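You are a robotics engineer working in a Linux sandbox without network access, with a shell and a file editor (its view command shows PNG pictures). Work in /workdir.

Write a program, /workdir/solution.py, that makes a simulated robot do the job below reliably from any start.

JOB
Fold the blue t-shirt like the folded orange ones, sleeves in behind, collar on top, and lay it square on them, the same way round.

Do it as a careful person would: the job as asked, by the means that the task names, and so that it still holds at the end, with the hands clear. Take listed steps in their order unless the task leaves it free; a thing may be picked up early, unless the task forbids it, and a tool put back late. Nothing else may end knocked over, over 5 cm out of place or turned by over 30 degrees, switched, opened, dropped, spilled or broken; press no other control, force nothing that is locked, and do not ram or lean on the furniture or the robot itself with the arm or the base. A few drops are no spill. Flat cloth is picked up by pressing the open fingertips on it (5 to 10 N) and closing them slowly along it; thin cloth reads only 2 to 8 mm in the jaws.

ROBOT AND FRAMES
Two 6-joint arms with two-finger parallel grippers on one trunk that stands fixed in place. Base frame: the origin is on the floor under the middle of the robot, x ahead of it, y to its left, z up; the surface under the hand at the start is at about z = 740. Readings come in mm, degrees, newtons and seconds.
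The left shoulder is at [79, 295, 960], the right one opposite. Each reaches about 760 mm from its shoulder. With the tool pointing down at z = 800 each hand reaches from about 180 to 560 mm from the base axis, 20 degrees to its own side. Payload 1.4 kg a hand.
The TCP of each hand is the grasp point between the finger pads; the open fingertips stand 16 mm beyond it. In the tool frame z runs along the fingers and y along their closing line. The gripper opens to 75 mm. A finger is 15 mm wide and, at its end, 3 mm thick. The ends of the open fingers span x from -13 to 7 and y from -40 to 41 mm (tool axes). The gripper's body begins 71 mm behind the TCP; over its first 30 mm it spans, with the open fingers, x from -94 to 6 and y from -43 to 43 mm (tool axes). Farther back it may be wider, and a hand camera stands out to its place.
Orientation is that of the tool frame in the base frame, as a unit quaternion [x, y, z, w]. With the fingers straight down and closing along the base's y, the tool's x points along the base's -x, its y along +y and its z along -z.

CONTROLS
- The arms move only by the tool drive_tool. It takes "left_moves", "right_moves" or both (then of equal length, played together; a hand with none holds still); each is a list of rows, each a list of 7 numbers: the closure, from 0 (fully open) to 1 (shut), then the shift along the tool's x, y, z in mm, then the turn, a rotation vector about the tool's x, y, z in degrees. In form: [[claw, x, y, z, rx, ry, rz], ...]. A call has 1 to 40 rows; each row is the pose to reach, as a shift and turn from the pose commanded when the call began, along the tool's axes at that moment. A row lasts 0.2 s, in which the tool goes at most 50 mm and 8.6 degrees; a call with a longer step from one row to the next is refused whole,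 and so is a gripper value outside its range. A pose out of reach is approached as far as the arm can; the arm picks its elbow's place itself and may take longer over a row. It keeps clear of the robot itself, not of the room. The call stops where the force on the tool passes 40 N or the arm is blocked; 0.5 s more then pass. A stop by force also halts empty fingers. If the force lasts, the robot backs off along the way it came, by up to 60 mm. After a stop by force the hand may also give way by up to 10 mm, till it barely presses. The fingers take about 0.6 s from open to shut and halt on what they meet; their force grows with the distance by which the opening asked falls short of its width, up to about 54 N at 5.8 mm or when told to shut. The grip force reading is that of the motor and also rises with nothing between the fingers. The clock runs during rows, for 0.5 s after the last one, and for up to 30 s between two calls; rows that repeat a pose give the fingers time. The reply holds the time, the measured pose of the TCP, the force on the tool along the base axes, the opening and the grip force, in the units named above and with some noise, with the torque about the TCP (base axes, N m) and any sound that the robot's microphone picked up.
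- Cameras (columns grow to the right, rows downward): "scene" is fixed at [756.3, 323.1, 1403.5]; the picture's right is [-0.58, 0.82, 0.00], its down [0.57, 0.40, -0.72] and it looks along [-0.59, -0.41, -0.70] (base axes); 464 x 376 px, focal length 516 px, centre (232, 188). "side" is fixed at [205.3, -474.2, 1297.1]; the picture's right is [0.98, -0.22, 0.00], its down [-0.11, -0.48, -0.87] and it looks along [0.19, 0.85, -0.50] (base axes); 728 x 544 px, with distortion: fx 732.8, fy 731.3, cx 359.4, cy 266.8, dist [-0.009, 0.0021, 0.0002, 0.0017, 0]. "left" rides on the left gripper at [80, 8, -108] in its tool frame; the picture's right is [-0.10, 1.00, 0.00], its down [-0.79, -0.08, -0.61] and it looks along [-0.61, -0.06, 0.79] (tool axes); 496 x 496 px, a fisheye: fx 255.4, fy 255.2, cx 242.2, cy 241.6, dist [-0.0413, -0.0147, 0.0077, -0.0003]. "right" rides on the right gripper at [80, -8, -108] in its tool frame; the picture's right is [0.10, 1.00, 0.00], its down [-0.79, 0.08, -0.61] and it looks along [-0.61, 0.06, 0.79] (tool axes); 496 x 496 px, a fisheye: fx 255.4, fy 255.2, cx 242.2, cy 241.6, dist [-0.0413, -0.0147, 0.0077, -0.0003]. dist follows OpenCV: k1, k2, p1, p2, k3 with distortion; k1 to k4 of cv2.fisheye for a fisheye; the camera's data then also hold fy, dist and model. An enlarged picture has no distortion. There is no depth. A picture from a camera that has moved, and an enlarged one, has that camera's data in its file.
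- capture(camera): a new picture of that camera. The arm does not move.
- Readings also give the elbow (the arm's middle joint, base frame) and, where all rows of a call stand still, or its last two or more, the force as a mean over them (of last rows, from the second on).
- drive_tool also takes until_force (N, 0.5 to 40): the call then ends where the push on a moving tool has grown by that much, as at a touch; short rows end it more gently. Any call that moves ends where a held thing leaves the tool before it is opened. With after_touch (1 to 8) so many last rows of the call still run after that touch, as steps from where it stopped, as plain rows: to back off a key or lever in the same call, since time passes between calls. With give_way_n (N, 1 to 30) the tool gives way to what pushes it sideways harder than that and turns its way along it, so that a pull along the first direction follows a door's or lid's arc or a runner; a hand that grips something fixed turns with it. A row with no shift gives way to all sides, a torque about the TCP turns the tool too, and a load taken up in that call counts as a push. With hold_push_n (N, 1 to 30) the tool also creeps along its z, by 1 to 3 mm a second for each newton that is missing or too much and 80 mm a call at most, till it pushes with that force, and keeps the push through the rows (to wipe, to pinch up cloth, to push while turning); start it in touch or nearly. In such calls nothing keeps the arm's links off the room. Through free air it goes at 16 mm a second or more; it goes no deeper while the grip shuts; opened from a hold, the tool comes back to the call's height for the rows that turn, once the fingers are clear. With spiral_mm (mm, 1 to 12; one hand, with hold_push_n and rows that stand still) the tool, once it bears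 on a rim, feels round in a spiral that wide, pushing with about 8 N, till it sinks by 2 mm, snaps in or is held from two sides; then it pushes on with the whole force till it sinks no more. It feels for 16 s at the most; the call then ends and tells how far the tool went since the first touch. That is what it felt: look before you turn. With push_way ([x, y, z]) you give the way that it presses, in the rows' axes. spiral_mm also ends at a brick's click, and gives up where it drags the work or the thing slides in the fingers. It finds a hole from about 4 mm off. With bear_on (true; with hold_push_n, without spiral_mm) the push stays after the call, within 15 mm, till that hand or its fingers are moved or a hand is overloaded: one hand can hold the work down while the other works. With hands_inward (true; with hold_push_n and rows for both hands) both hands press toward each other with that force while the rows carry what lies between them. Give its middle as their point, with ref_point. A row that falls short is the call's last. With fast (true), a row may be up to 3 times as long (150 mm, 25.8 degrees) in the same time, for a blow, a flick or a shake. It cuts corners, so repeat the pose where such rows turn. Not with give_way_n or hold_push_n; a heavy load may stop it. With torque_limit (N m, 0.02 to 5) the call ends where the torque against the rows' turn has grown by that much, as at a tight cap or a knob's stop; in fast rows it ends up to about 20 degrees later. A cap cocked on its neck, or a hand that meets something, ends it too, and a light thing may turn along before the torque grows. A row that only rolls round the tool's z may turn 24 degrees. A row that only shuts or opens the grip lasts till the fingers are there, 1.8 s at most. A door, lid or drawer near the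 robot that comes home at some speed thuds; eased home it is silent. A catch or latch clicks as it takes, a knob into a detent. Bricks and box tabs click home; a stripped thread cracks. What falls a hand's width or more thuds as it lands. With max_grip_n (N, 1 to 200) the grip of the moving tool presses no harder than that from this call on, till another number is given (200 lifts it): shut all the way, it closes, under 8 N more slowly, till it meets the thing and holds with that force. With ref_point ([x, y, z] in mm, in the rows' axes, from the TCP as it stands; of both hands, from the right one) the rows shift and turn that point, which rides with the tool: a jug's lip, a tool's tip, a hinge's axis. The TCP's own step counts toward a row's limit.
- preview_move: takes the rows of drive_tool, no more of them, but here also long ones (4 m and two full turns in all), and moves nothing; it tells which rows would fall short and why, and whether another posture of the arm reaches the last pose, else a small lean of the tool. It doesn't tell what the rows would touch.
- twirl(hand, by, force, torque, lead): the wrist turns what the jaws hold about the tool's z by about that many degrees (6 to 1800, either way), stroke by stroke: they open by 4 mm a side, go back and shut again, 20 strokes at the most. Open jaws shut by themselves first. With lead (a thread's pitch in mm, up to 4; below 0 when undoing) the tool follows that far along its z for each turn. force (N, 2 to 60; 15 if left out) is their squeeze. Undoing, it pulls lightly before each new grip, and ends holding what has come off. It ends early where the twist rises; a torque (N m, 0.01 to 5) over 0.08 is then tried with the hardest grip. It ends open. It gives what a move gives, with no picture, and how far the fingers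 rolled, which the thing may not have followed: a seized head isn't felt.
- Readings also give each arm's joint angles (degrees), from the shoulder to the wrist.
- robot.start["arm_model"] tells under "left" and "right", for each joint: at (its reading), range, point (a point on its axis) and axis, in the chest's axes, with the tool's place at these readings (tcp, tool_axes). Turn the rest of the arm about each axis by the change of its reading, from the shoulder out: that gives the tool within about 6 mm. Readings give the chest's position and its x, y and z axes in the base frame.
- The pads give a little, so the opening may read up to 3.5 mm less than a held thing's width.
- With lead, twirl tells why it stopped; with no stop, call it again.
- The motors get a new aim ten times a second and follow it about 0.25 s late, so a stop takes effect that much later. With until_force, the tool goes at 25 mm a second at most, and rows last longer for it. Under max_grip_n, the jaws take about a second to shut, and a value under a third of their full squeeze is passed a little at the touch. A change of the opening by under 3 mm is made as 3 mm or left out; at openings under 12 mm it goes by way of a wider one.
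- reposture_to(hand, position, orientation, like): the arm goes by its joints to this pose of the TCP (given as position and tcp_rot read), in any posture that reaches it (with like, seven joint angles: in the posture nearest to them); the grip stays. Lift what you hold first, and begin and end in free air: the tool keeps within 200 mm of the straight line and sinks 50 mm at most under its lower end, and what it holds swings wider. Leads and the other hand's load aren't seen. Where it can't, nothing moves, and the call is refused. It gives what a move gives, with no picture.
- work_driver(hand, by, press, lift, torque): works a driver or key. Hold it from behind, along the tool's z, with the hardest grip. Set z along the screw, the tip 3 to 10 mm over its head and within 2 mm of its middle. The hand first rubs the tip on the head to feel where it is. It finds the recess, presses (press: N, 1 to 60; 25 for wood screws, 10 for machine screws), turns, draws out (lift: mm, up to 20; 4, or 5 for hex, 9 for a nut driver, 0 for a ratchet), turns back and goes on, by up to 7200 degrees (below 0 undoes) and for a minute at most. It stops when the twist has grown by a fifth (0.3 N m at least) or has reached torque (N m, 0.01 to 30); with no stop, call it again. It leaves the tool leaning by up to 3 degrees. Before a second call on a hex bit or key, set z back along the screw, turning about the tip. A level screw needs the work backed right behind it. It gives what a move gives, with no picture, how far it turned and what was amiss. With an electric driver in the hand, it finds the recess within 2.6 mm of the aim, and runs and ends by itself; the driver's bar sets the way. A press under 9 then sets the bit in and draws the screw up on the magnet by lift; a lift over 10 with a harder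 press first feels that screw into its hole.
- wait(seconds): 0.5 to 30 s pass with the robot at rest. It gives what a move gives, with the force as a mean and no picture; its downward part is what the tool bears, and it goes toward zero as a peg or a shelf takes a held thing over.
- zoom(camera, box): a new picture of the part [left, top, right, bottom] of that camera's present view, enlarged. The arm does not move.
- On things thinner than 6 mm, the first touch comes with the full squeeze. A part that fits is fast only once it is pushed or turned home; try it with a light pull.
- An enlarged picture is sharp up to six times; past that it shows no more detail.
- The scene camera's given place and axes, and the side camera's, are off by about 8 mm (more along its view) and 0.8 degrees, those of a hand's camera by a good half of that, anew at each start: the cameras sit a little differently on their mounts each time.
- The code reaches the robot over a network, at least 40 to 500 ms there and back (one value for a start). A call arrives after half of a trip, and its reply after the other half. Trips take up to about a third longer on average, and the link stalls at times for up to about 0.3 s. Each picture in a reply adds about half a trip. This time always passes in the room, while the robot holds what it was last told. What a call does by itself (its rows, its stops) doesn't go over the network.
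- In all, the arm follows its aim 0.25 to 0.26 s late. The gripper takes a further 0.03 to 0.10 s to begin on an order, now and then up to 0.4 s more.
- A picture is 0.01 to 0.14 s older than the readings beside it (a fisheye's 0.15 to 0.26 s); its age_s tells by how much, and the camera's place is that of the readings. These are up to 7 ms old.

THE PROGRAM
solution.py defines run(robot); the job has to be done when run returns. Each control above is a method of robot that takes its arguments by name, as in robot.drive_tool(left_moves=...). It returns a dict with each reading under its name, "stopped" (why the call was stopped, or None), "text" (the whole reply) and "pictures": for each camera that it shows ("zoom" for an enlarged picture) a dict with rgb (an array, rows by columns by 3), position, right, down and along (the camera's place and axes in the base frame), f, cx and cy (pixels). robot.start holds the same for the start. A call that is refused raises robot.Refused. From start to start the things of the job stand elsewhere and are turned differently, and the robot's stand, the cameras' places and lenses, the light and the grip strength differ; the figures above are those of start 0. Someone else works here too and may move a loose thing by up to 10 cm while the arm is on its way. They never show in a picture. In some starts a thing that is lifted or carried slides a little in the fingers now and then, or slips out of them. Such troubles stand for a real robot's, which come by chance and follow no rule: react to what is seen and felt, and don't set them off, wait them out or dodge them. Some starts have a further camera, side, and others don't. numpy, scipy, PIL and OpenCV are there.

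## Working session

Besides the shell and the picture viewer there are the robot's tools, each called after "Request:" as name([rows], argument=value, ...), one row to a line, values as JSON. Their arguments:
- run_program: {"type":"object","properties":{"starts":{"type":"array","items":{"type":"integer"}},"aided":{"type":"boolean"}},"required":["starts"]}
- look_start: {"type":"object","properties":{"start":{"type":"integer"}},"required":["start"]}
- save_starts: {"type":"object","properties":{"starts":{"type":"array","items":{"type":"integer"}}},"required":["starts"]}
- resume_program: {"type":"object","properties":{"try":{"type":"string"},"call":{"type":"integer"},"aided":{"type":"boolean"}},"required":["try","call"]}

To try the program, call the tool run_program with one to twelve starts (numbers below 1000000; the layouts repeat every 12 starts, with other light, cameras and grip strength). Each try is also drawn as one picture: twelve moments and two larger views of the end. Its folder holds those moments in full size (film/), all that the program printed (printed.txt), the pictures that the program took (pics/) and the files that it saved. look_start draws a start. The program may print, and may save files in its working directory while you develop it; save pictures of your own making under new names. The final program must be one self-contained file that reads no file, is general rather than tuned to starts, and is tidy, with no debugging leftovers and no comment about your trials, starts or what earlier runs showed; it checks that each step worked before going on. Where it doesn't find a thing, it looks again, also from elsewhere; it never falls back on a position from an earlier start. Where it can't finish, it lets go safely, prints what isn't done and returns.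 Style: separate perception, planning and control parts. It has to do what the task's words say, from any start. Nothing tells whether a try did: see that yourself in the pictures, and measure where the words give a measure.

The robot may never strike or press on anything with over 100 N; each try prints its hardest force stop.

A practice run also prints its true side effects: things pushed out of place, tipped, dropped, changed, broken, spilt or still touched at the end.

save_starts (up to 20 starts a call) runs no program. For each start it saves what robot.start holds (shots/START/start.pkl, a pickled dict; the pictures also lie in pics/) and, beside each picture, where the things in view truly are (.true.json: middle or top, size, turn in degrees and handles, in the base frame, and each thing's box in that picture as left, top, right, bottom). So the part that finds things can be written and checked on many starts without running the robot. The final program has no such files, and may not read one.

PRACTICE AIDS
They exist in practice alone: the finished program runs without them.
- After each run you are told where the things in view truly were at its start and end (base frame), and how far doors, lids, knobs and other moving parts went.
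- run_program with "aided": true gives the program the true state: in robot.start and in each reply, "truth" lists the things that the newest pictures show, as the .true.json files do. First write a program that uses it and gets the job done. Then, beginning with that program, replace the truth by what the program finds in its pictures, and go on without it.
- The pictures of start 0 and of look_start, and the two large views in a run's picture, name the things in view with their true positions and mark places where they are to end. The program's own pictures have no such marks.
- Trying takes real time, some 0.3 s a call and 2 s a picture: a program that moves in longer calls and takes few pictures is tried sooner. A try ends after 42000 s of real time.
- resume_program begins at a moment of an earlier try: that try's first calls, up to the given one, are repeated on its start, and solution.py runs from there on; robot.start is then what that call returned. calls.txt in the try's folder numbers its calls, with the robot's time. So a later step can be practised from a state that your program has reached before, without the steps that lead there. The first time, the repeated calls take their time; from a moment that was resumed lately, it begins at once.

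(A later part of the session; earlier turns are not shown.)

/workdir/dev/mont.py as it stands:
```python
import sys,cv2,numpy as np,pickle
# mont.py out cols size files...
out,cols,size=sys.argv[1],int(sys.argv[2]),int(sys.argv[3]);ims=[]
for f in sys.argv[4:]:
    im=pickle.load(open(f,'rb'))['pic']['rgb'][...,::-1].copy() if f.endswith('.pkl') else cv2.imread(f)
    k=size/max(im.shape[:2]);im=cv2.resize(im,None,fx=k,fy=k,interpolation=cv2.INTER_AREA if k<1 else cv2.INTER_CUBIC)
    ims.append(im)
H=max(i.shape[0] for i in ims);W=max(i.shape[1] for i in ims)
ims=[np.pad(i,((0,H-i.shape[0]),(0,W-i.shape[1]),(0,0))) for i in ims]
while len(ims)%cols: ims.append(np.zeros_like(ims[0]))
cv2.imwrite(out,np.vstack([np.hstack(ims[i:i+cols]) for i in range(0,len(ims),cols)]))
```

```bash
cd /workdir; cat src/e_legs.py
```

```text
# ======================================================================================
# Planning: the legs of looking, pinching, carrying and letting go
# ======================================================================================

QUICK, BRISK, GENTLE, CREEP = 470.0, 235.0, 120.0, 47.0  # mm per second
WIDE, NARROW = 75.0, 55.0  # openings for pinching a corner and a fold
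GRIP = NARROW / 2  # cloth that a pinch takes up on either side
RUN_UP = 32.0  # how far from the pile a pushing hand comes down
TAUT = 10.0  # by so much the soft arms are told to spread beyond the cloth between them
FOLDED_LENGTH = 241.0
HALF_HANG = FOLDED_LENGTH - WIDE / 2
SWEEP = [(25, -15, 80, 85, 90, 0), (5, -10, 85, 80, 70, 35), (10, 30, 60, 72, 90, -35), (-10, 15, 95, 55, 110, 0),
         (-60, -14, 85, 85, 90, -15), (35, 5, 85, 78, 100, 20)]  # joint angles from which to see the whole table


def survey_pose(hand, target):
    """High up and tipped so that the hand's camera has a clear view of the table toward `target`."""
    turn = min(-SIDE[hand] * outward(hand, target), 34.0)
    return pose_at(hand, np.array([turn, -16.0, 85.0, 85.0, 90.0, 0.0]))


def parked(hand):
    """Out of the other arm's way."""
    return survey_pose(hand, shoulder(hand)[:2] + heading(15 * SIDE[hand]))


def overlook_pose(space, hand, target):
    """The pose from which the hand's camera sees all round `target` clear of the fingers, and most steeply."""
    way = outward(hand, target)
    radii, heights, tilts = (a.ravel() for a in np.meshgrid(np.arange(150, 620, 25), np.arange(180, 470, 40),
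                                                            np.arange(0, 61, 10)))
    poses = sloping(hand, at_height(shoulder(hand)[:2] + radii[:, None] * heading(way), heights), way, tilts, 0)
    (seat, lens), axes = space.calibration.mounts[hand], axes_of(poses)
    lenses = (poses[:, :3] + axes @ seat)[:, None]
    rays = at_height(Rectangle(target, way, 350, 350).corners(), PILE_HEIGHT) - lenses
    seen = rays @ axes @ lens
    down = np.degrees(np.arctan2(seen[..., 1], seen[..., 2]))
    at_shelf = lenses + rays * (SHELF_HIGH[2] - lenses[..., 2:]) / rays[..., 2:]
    behind_shelf = np.minimum(SHELF_HIGH - at_shelf, at_shelf - SHELF_LOW)[..., :2].min(-1)
    costs = (np.maximum(abs(down + 28) - 20, 0).max(1) + 10 * unit(rays.mean(1))[:, 2]
             + np.maximum(behind_shelf, 0).max(1) / 4 + np.maximum(6 - space.room(hand, poses)[0].min(-1), 0) ** 2)
    return poses[costs.argmin()]


@dataclass
class Span:
    """The line between the hands, or many such: its middle, the way it faces, its length and the hands' yaws on it."""
    middle: np.ndarray
    angle: float
    gap: float
    yaws: tuple = (0.0, 0.0)
    limit: float = 105.0  # how far a hand's yaw follows the line, from the way its arm points
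    floor: float = 0.0  # the height of what lies under it
    tilts: tuple = (0.0, 0.0)  # of the hands, as they pinched
    toes: tuple = None  # of hands that face each other: by so much more they slope aloft, to keep the cloth from flaring

    @classmethod
    def between(cls, left, right):
        return cls((left + right) / 2, bearing(left - right) - 90, norm(left - right))

    @classmethod
    def held_by(cls, poses):
        span = cls.between(*(poses[hand][:2] for hand in HANDS))
        return replace(span, yaws=tuple(poses[hand][YAW] - span.angle for hand in HANDS),
                       tilts=tuple(poses[hand][TILT] for hand in HANDS))

    @property
    def skews(self):
        """By how much each hand's fingers are turned from the line, their inner side ahead."""
        return wrap(np.add(self.yaws, 90), 180) * [1, -1]

    def place(self, hand, ahead=0.0):
        out = heading(self.angle)
        return self.middle + np.asarray(ahead)[..., None] * out + SIDE[hand] * self.gap / 2 * left_of(out)

    def moved(self, ahead=0.0, wider=0.0):
        return replace(self, middle=self.middle + ahead * heading(self.angle), gap=self.gap + wider)

    def pick(self, index):
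        return replace(self, middle=self.middle[index], angle=self.angle[index])

    def poses(self, space, height):
        places = [self.place(hand) for hand in HANDS]
        yaws = [natural_yaw(hand, place, self.angle + yaw, self.limit) for hand, place, yaw in zip(HANDS, places, self.yaws)]
        if self.toes is not None:
            toes = np.clip((height - 50) / 110, 0, 1) * np.sin(np.radians(self.yaws)) * self.toes * [-1, 1]
            return space.settle_both(places, self.floor + height, yaws, self.tilts + toes)
        return {hand: space.settle(hand, place, self.floor + height, yaw) for hand, place, yaw in zip(HANDS, places, yaws)}


def withdrawn(hand, pose, rise):
    """Higher by `rise`, and nearer to the shoulder if the arm is stretched."""
    out = pose[:2] - shoulder(hand)[:2]
    return pose + np.r_[-unit(out) * np.clip(norm(out) - 480, 0, rise), rise, 0, 0, 0]


def add_touch(route, poses, width, hover=100.0):
    """Down onto the cloth with open jaws, and press."""
    route.jaws(poses, width)
    route.move({hand: lifted(pose, hover) for hand, pose in poses.items()}, QUICK)
    route.move({hand: lifted(pose, 30) for hand, pose in poses.items()}, BRISK)
    route.move(poses, CREEP, exact=True)
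    for share in (0.5, 1.0):
        route.jaws(poses, width, share * PINCH_FORCE)
        route.pause(1)


def add_pinch(route, poses, width, slide=(0.0, 0.0)):
    """Press and shut, sliding by `slide` to end at the poses. A hand that the other arm reaches over comes in low."""
    slide = np.r_[slide, 0, 0, 0, 0]
    starts = {hand: pose - slide for hand, pose in poses.items()}
    if len(poses) > 1 and arms_gap(*(route.space.room(hand, starts[hand])[1] for hand in HANDS)) < 45:
        near, far = sorted(HANDS, key=lambda hand: poses[hand][0])
        aside = starts[near] + [-10, 120 * SIDE[near], 0, 0, 0, 0]
        route.jaws(HANDS, width)
        route.move({near: lifted(aside, 130), far: lifted(starts[far], 150)}, QUICK)
        route.move({near: lifted(aside, 60), far: lifted(starts[far], 90)}, BRISK)
        add_touch(route, starts, width, 45.0)
    else:
        add_touch(route, starts, width)
    for step in range(5):
        route.jaws(poses, width * (1 - step / 4), PINCH_FORCE + 0.5 * (step % 2))
        route.move({hand: pose + slide * min(step + 1, 4) / 4 for hand, pose in starts.items()}, exact=True)
    route.pause(1)
    route.jaws(poses, 0.0)


def add_lift(route, height, wider=-4.0, toes=None):
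    """Straight up with what both hands have pinched."""
    route.shift(HANDS, [0, 0, 60], BRISK)
    held = replace(Span.held_by({hand: route.end(hand) for hand in HANDS}), limit=180.0, toes=toes)
    route.move(held.moved(wider=wider).poses(route.space, height), BRISK)


def add_carry(route, span, height, speed):
    """Bring what both hands have lifted to `span`, turning it on the way."""
    start, low = Span.held_by({hand: route.end(hand) for hand in HANDS}), route.end("left")[2] - TABLE_Z
    end = Span.held_by(span.poses(route.space, height))
    turn = wrap(end.angle - start.angle)
    rolls = np.add(end.yaws, end.angle) - np.add(start.yaws, start.angle) - turn
    for share in (0.25, 0.5, 0.75, 1.0):
        now = Span(start.middle + share * (span.middle - start.middle), start.angle + share * turn, span.gap,
                   start.yaws + share * rolls, 180.0, tilts=start.tilts + share * np.subtract(end.tilts, start.tilts),
                   toes=None if span.toes is None else (0.0, 0.0))
        route.move(now.poses(route.space, low + (span.floor + height - low) * min(1.5 * share, 1)), speed)


def add_shakes(route, span, height, count=2):
    here = span.poses(route.space, height)
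    for ahead in (55, -55) * count:
        route.move({hand: placed(here[hand], span.place(hand, ahead), height) for hand in HANDS}, 600.0)


def add_lay(route, span, travel, hang, rest, clearance=40.0):
    """Let the hanging cloth's end touch down `travel` ahead of `span`, draw it out from there and let go."""
    way = np.sign(travel)
    route.move(span.moved(travel).poses(route.space, hang + clearance), 1.5 * BRISK)
    route.pause(2)
    for ahead, height, speed in ((travel, hang, 200), (travel - 80 * way, hang - 50, 200), (55 * way, 50, 215), (0, rest, GENTLE)):
        route.move(span.moved(ahead).poses(route.space, height), speed)
    add_release(route, HANDS, -way * heading(span.angle))


def add_tuck(route, span, way):
    """Raise the pinched fold toward the body, which lies `way` of it, till the wing hangs; then lay it on the wing."""
    for ahead, height, speed in ((23, 75, BRISK), (73, 140, BRISK), (154, 176, BRISK), (154, 176, 0), (154, 136, BRISK),
                                 (48, 48, 190), (-2, 10, GENTLE)):
        if speed:
            route.move(span.moved(way * ahead, 12).poses(route.space, height), speed)
        else:
            route.pause(2)
    add_release(route, HANDS, -way * heading(span.angle))


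def add_halving(route, lay):
    """Lift the strip by its middle and lay it down doubled."""
    add_lift(route, HALF_HANG - 10, TAUT, lay.span.toes)
    add_carry(route, lay.span.moved(lay.travel), HALF_HANG + 30, BRISK)
    add_lay(route, lay.span, lay.travel, HALF_HANG, 15, 30)


def add_stacking(route, held, lay, hang):
    """Peel the folded shirt off the table by its fold, and lay it on the pile, its collar first."""
    for ahead, height in ((15, 55), (70, 130), (130, hang - 15)):
        route.move(held.moved(ahead, TAUT).poses(route.space, height), BRISK)
    add_carry(route, lay.span.moved(lay.travel - 20), hang + 25, BRISK)
    add_lay(route, lay.span, lay.travel, hang, 15, 15)


def backed(pose):
    """The pose of a shoving hand before it meets the pile."""
    return pose + np.concatenate([RUN_UP * heading(pose[..., YAW]), 0 * pose[..., 2:]], -1)


def add_probe(route, hand, pose, width):
    """One hand comes down beside the pile and presses on the table."""
    route.jaws([hand], width)
    route.move({hand: route.space.settle(hand, pose[:2], 130, pose[YAW]), OTHER[hand]: parked(OTHER[hand])}, QUICK)
    add_touch(route, {hand: pose}, width, 45.0)


def add_shove(route, hand, poses):
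    """The fingers skim the table, push the pile's lowest shirt through the poses and draw back."""
    route.move({hand: backed(poses[0])}, CREEP, exact=True)
    for pose in poses:
        route.move({hand: pose}, 70.0, exact=True)
    route.pause(2)
    last = backed(poses[-1]) + [0, 0, 0, 0, 6, 0]
    route.move({hand: lifted(last, 10)}, GENTLE)
    route.move({hand: route.space.settle(hand, last[:2], 130, last[YAW])}, BRISK)


def add_tow(route, hand, stops):
    """Draw the pinched edge through `stops`, each a place, a height and the way in which the edge then leads."""
    yaw = route.end(hand)[YAW] - stops[0][2]
    for place, height, way in stops[1:]:
        route.move({hand: route.space.settle(hand, place, height, natural_yaw(hand, place, yaw + way, 105))}, 140.0)
    add_release(route, [hand], heading(stops[-1][2]))


def add_release(route, hands, away, width=40.0, sweep=35.0):
    """Open so that the inner finger stays put, and stroke the held edge down with it."""
    for opening, slide in ((0.0, width / 4), (width / 2, width / 4), (width, 0.0)):
        route.jaws(hands, opening)
        route.shift(hands, np.r_[slide * away, 0])
    route.shift(hands, np.r_[sweep * away, 0], 2 * CREEP)
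    route.shift(hands, [0, 0, 30], BRISK)
    route.move({hand: withdrawn(hand, route.end(hand), 60) for hand in hands}, 1.5 * BRISK)


def add_lowering(route, hand, span):
    """One hand, alone with the hanging shirt, draws it down along the span so that each hand can reach one end."""
    route.jaws([OTHER[hand]], OPENING)
    route.move({OTHER[hand]: parked(OTHER[hand])}, QUICK)
    far, near = span.place(OTHER[hand], 70), span.place(hand, 70)
    for place, height, speed in ((route.end(hand)[:2], 400, BRISK), (far, 470, BRISK), (far, 400, BRISK),
                                 (near + 40 * unit(far - near), 60, BRISK), (near, 25, GENTLE)):
        out = place - shoulder(hand)[:2]
        place = shoulder(hand)[:2] + unit(out) * np.clip(norm(out), 280, 590)
        route.move({hand: route.space.settle(hand, place, height, natural_yaw(hand, place, route.end(hand)[YAW], 30))}, speed)
    route.jaws([hand], OPENING)
    route.pause(2)
    route.move({hand: withdrawn(hand, route.end(hand), 100)}, BRISK)
```

```bash
cd /workdir/runs; python3 ../dev/mont.py /tmp/m.png 5 400 038_start74/top_{08,09,10,11,13,14,15}_* 038_start80/top_{10,11,12}_* 038_start75/top_{06,07,11,12,21}_*; grep -h ">> tow" 038_start{74,79,80}/log.txt | cut -c1-200
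```

```text
>> tow left [([458, 209], 16, 92), ([456, 211], 16, 92), ([450, 217], 16, 94), ([443, 223], 16, 95), ([436, 229], 16, 96)]
>> tow right [([476, -194], 16, 275), ([458, -198], 16, 271), ([406, -210], 16, 262), ([353, -221], 16, 253), ([300, -232], 16, 244)]
>> tow right [([465, -184], 16, 271), ([448, -188], 16, 267), ([396, -203], 16, 258), ([344, -217], 16, 250), ([291, -232], 16, 242)]
>> tow left [([480, 183], 16, 81), ([480, 186], 16, 81), ([482, 195], 16, 81), ([483, 203], 16, 81), ([485, 212], 16, 81)]
>> tow left [([482, 191], 16, 80), ([483, 193], 16, 80), ([484, 202], 16, 80), ([486, 211], 16, 80), ([487, 220], 16, 80)]
>> tow left [([484, 218], 16, 81), ([485, 221], 16, 81), ([486, 230], 16, 81), ([488, 239], 16, 81), ([489, 248], 16, 81)]
>> tow left [([390, -86], 16, 100), ([399, -61], 16, 98), ([426, 16], 16, 92), ([454, 92], 16, 87), ([481, 168], 16, 83)]
```

View /tmp/m.png

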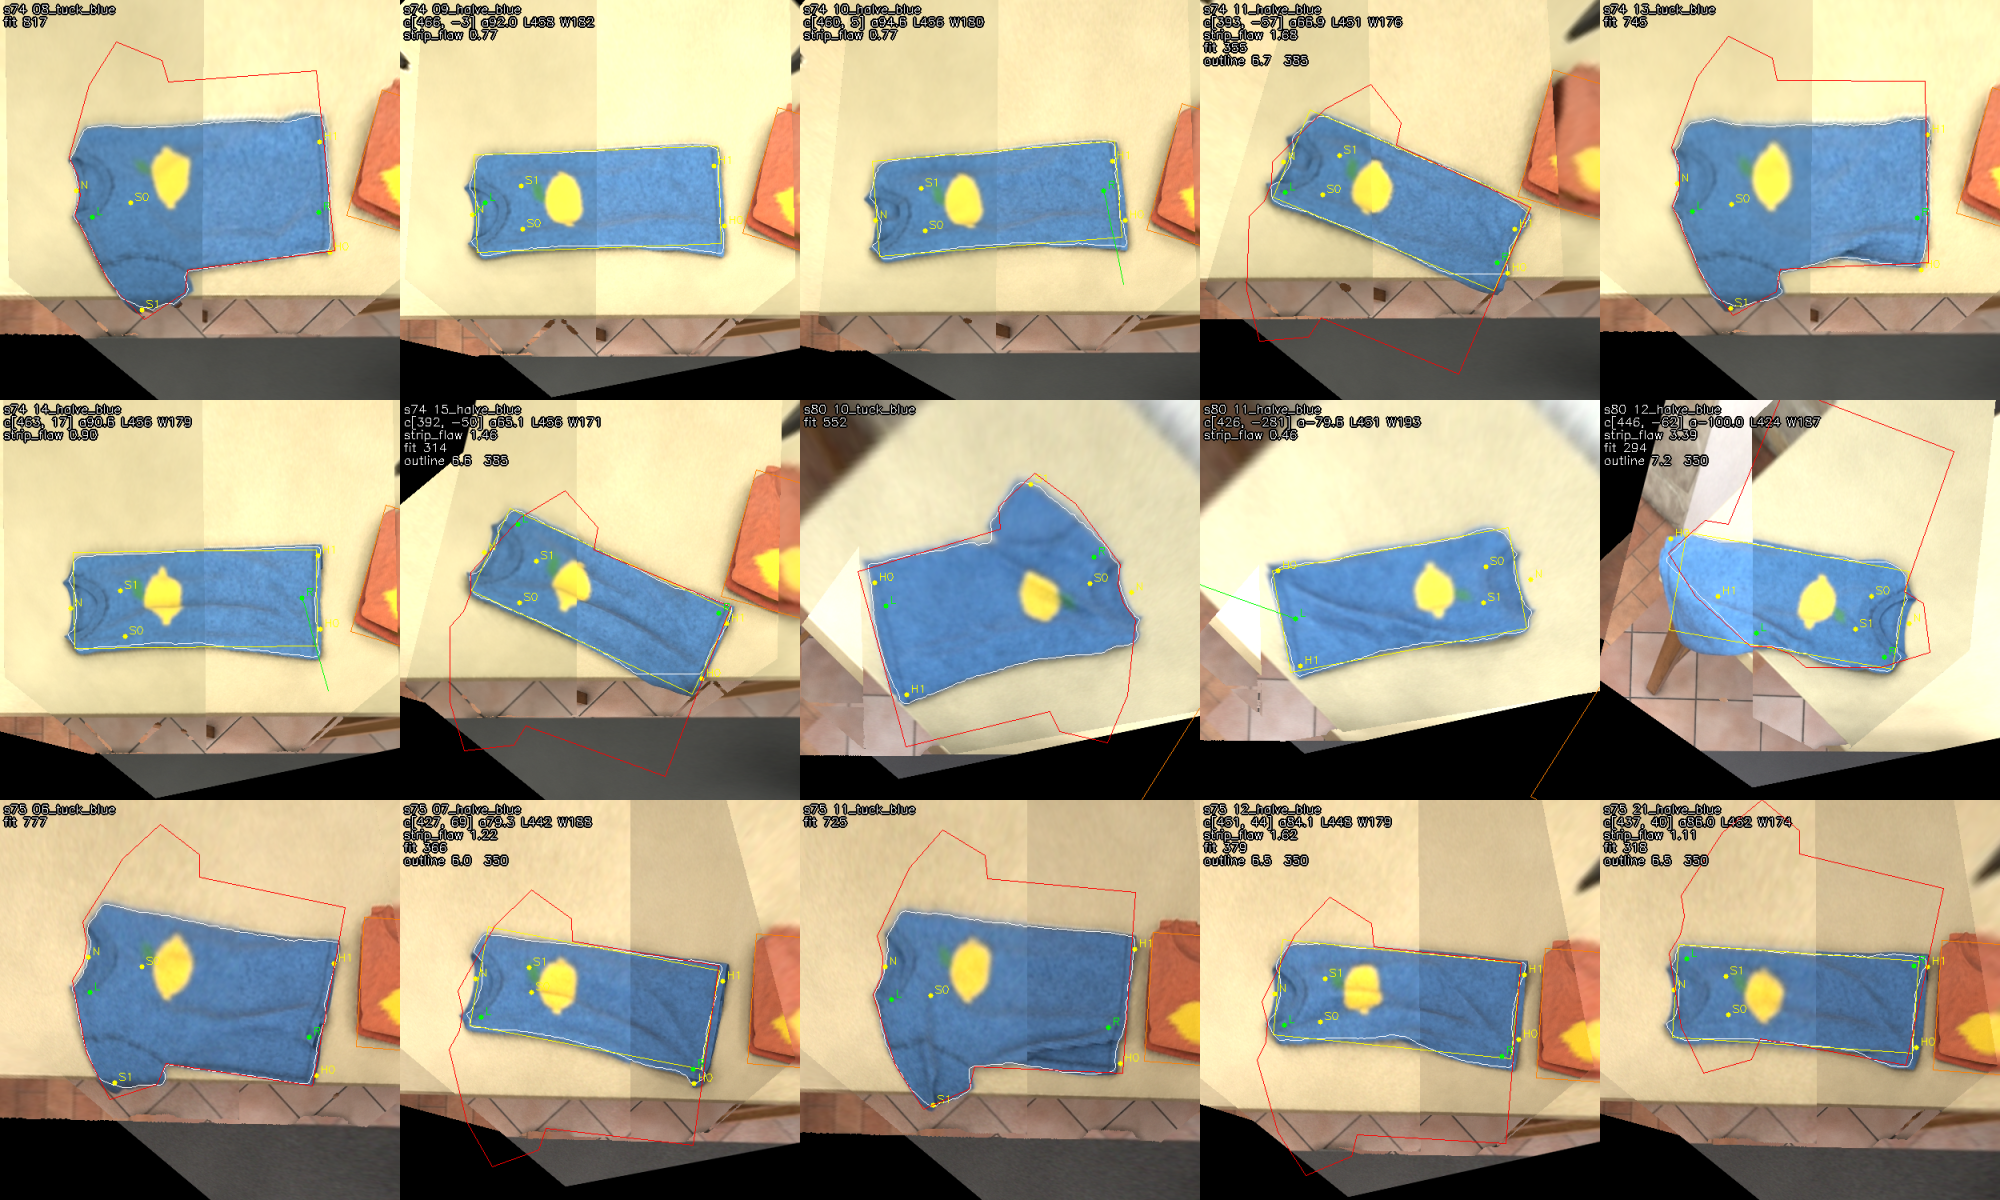

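```bash
cd /workdir/runs; python3 ../dev/mont.py /tmp/m.png 5 400 038_start79/top_{10,11,15,16,21,24,25}_* 038_start82/top_{09,10,16}_* 038_start73/top_{15,16}_* 038_start78/top_{10,11}_* 038_start81/top_09_*; for s in 73 78 81 82 79; do echo $s; awk '/STEP/{p=($3=="halve")} p' 038_start$s/log.txt | grep -E "^>> (pinch|lay start)" | cut -c1-220 | uniq | awk '!s[$0]++'; done
```

```text
73
>> lay start [[548, 263, 944, -95, 55, 70], [548, 137, 944, 75, 35, -42]] held [45, 5] toes [28, 20] skews [-5, 15] end [[320, 263, 755, -95, 45, -17], [320, 137, 755, 75, 10, -8]]
>> pinch ('l', [371, 69, -31, 45], 'err', [4, -1, 4], 6.0) ('r', [475, 18, 139, 5], 'err', [-2, -2, -2], 7.2)
78
>> lay start [[542, 264, 944, 95, -25, -7], [553, 136, 944, 90, 60, -14]] held [0, 35] toes [24, 22] skews [0, 5] end [[314, 244, 755, 93, -10, 2], [326, 116, 755, 90, 35, -2]]
>> pinch ('l', [474, 125, 4, 0], 'err', [0, 0, -1], 8.4) ('r', [355, 117, -1, 35], 'err', [-4, 5, 2], 9.6)
81
>> lay start [[542, 265, 944, 95, -25, -7], [553, 135, 944, 95, 70, -14]] held [0, 40] toes [24, 24] skews [0, 0] end [[314, 245, 755, 93, -5, 0], [326, 115, 755, 95, 45, 0]]
>> pinch ('l', [486, 119, -1, 0], 'err', [0, 2, -6], 6.6) ('r', [366, 121, -1, 40], 'err', [3, 6, 9], 6.7)
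82
>> lay start [[519, 178, 944, -60, 70, 0], [576, 55, 944, -65, 5, 35]] held [45, 30] toes [23, 24] skews [5, 0] end [[311, 81, 755, -60, 50, 21], [369, -41, 755, -65, 10, -21]]
>> pinch ('l', [379, 88, -6, 45], 'err', [5, 10, 4], 4.8) ('r', [502, 64, -11, 30], 'err', [10, -17, 3], 3.4)
>> lay start [[542, 260, 944, 95, -25, -7], [553, 140, 944, 95, 70, -14]] held [0, 45] toes [24, 24] skews [0, 0] end [[315, 240, 755, 92, -5, 0], [325, 120, 755, 95, 50, -2]]
>> pinch ('l', [474, 175, -2, 0], 'err', [1, -1, 1], 7.9) ('r', [364, 179, -2, 45], 'err', [2, 5, 7], 8.4)
79
>> lay start [[524, 253, 944, -45, 45, 0], [592, 136, 944, -66, -20, 49]] held [25, 0] toes [20, 19] skews [15, 15] end [[326, 138, 755, -45, 25, 0], [394, 22, 755, -61, -10, -6]]
>> pinch ('l', [349, -10, 6, 25], 'err', [-7, -6, 0], 18.0) ('r', [472, -28, -24, 0], 'err', [3, -5, 2], 7.2)
>> lay start [[529, 224, 944, -45, 65, -7], [587, 124, 944, -66, 5, 49]] held [45, 25] toes [20, 18] skews [15, 20] end [[331, 110, 755, -45, 50, -2], [389, 10, 755, -62, 0, -6]]
>> pinch ('l', [406, -20, 5, 45], 'err', [0, 47, 2], 3.0) ('r', [510, -38, -30, 25], 'err', [8, -50, 3], 5.4)
>> lay start [[519, 237, 944, -60, 65, 0], [575, 116, 944, -66, 5, 42]] held [40, 25] toes [22, 21] skews [5, 10] end [[312, 140, 755, -60, 45, -21], [368, 20, 755, -59, 15, 21]]
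>> pinch ('l', [480, 183, -9, 0], 'err', [-2, 5, -6], 1.8)
>> lay start [[519, 237, 944, -60, 65, 0], [575, 116, 944, -66, 5, 42]] held [40, 25] toes [23, 21] skews [5, 10] end [[312, 140, 755, -60, 45, -21], [368, 20, 755, -59, 15, 21]]
>> pinch ('l', [482, 191, -10, 0], 'err', [-3, 3, -7], 2.4)
>> lay start [[519, 236, 944, -50, 65, 0], [575, 117, 944, -66, 5, 42]] held [45, 25] toes [20, 21] skews [15, 10] end [[312, 139, 755, -50, 45, -21], [368, 21, 755, -59, 15, 21]]
>> pinch ('l', [484, 218, -9, 0], 'err', [-2, 4, -7], 2.4)
>> lay start [[519, 236, 944, -55, 65, 0], [575, 117, 944, -66, 5, 42]] held [45, 25] toes [21, 21] skews [10, 10] end [[312, 139, 755, -55, 45, -21], [368, 21, 755, -59, 15, 21]]
>> pinch ('l', [396, 41, 1, 45], 'err', [2, 22, 2], 6.0) ('r', [515, 21, -19, 25], 'err', [5, -43, 3], 4.2)
```

View /tmp/m.png

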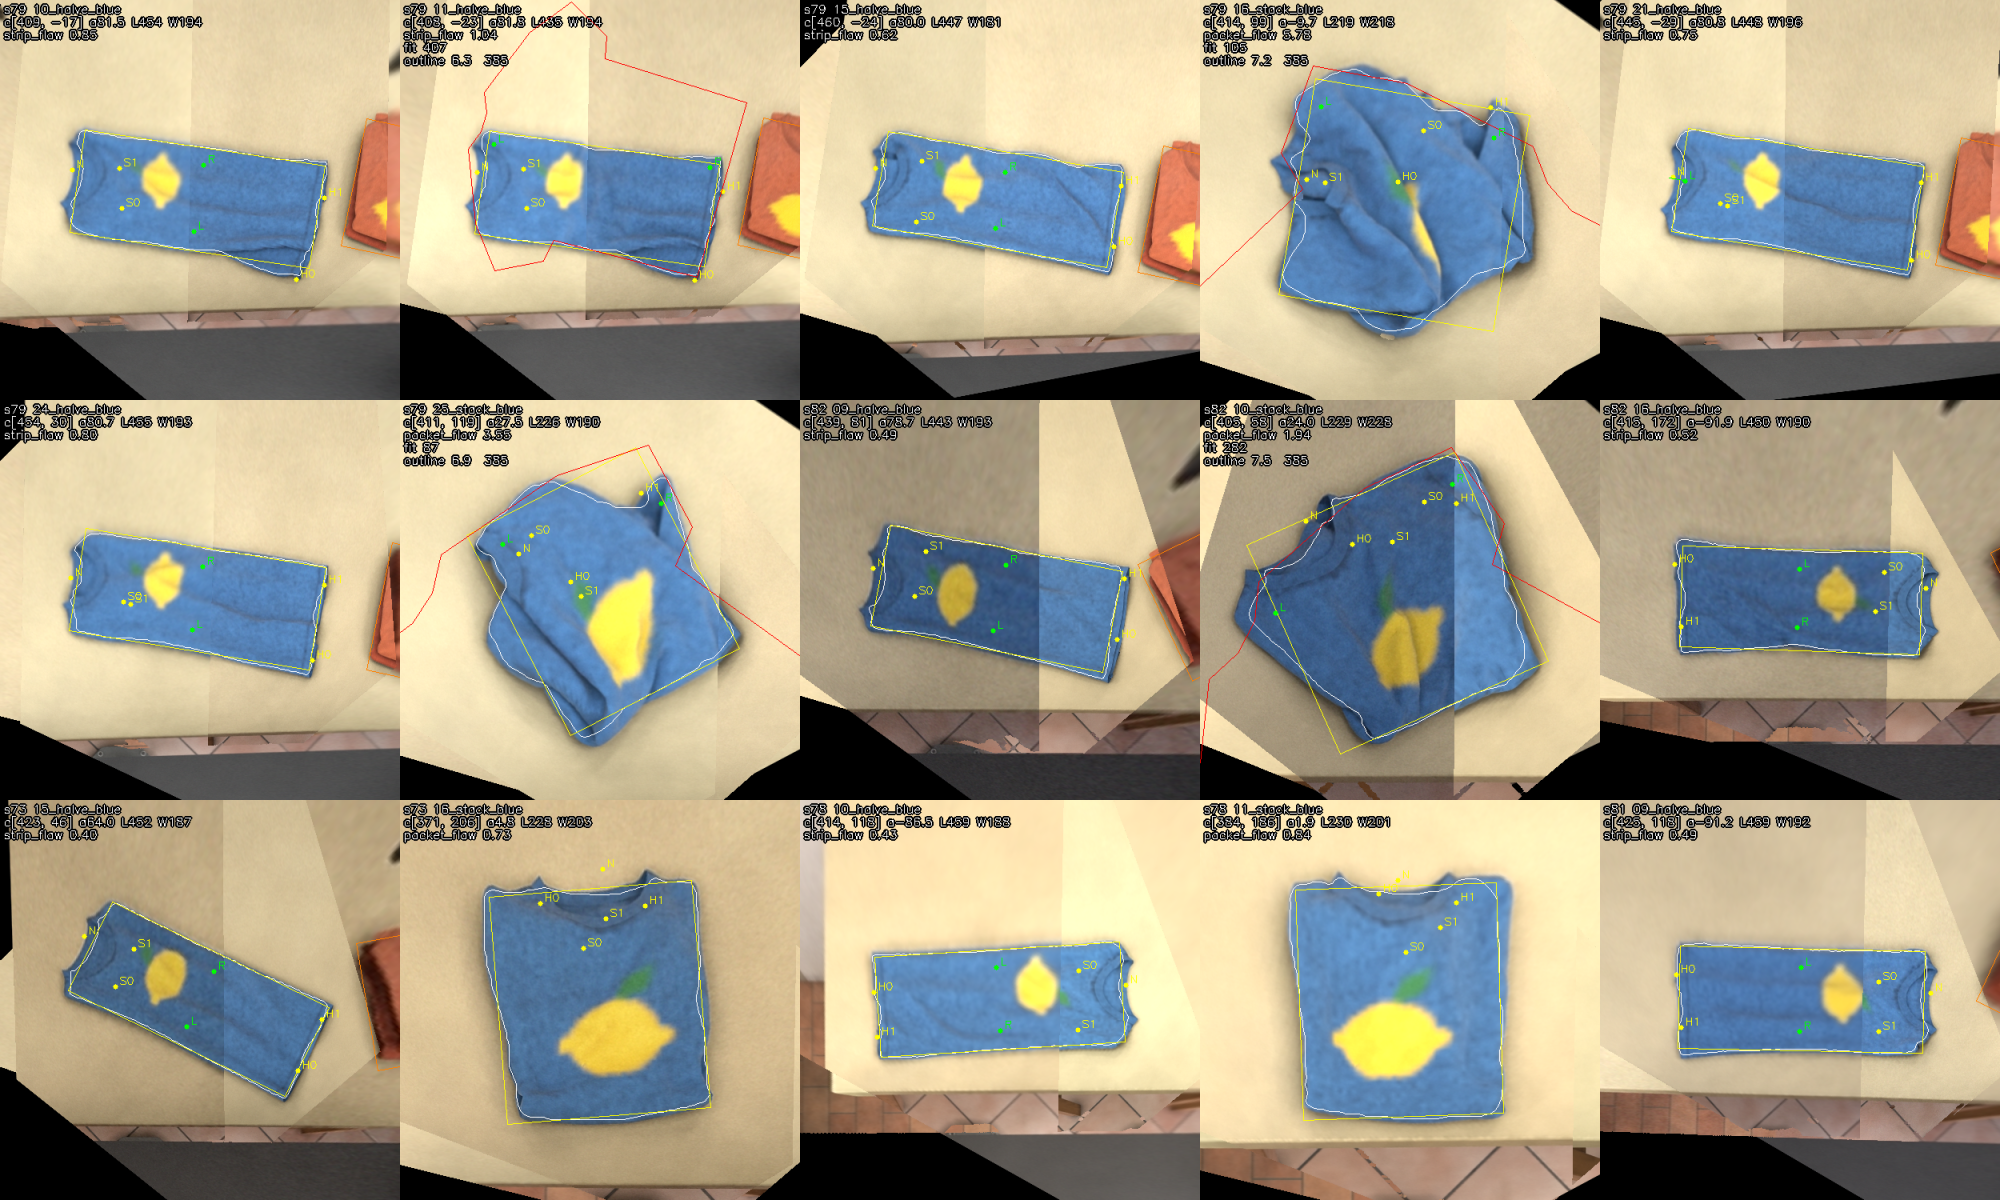

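```bash
cd /workdir/runs; awk '/STEP halve call 194/{p=1} /STEP stack call 204/{p=0} p' 038_start79/log.txt | cut -c1-420 | tail -22; awk '/STEP halve call 132/{p=1} /STEP halve call 142/{p=0} p' 038_start79/log.txt | cut -c1-420 | grep -v "^>>" | sed -n 5,9p
```

```text
>> STEP halve call 194 t 328.7
#196 drive_tool t=331.3 real=2/3821 rows=9 {'fast': True} L [236, 174, 1124] F[1, 1, 3] w40.2 R [239, -184, 1116] F[0, 0, -1] w39.9 
#197 capture left real=1
#198 capture right real=1
#199 zoom left real=1
#200 zoom right real=1
>> LOOK 15_halve_blue area 82643 print 6225 cut False centre [459, -27] {'corners': [[523.0, -270.0, 742.0], [590.0, 172.0, 750.0], [412.0, 206.0, 749.0], [313.0, -238.0, 743.0]], 'top_z': 770.0, 'lies_open': 0.5}
>> box c[460, -24] a80.0 L447 W181 ragged 11 -8
>> frame c[461, -20] a80.0 L456 W181
>> strip_flaw 0.62 w [197, 185, 176, 176, 184] bounds [[-236, -100], [227, 98]] out 11 fill 0.9 print [70, -15] crease 0
>> packet lay [360, 60] 30.0 228 2.0 [-75, -110]
>> lay start [[529, 224, 944, -45, 65, -7], [587, 124, 944, -66, 5, 49]] held [45, 25] toes [20, 18] skews [15, 20] end [[331, 110, 755, -45, 50, -2], [389, 10, 755, -62, 0, -6]]
#202 drive_tool t=362.3 real=64/3926 rows=21 {'fast': True} L [391, 12, 759] F[-4, 9, 12] w3.0 R [510, -102, 760] F[13, -4, 7] w5.4 
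>> pinch ('l', [406, -20, 5, 45], 'err', [0, 47, 2], 3.0) ('r', [510, -38, -30, 25], 'err', [8, -50, 3], 5.4)
>> lay start [[529, 224, 944, -45, 65, -7], [587, 124, 944, -66, 5, 49]] held [45, 25] toes [20, 18] skews [15, 20] end [[331, 110, 755, -45, 50, -2], [389, 10, 755, -62, 0, -6]]
#204 drive_tool t=372.1 real=184/4157 rows=36 {'fast': True} L [274, 87, 859] F[0, 1, -4] w39.9 R [345, -32, 863] F[8, 4, -1] w39.9 
#138 zoom right real=1
#140 drive_tool t=236.2 real=57/2652 rows=21 {'fast': True} L [331, -26, 762] F[-8, 6, 9] w18.0 R [476, -50, 763] F[-7, -7, 8] w7.2 
  File "/workdir/dev/trial.py", line 77, in pinch
    try: super().pinch(poses,*a)
         ~~~~~~~~~~~~~^^^^^^^^^^
```

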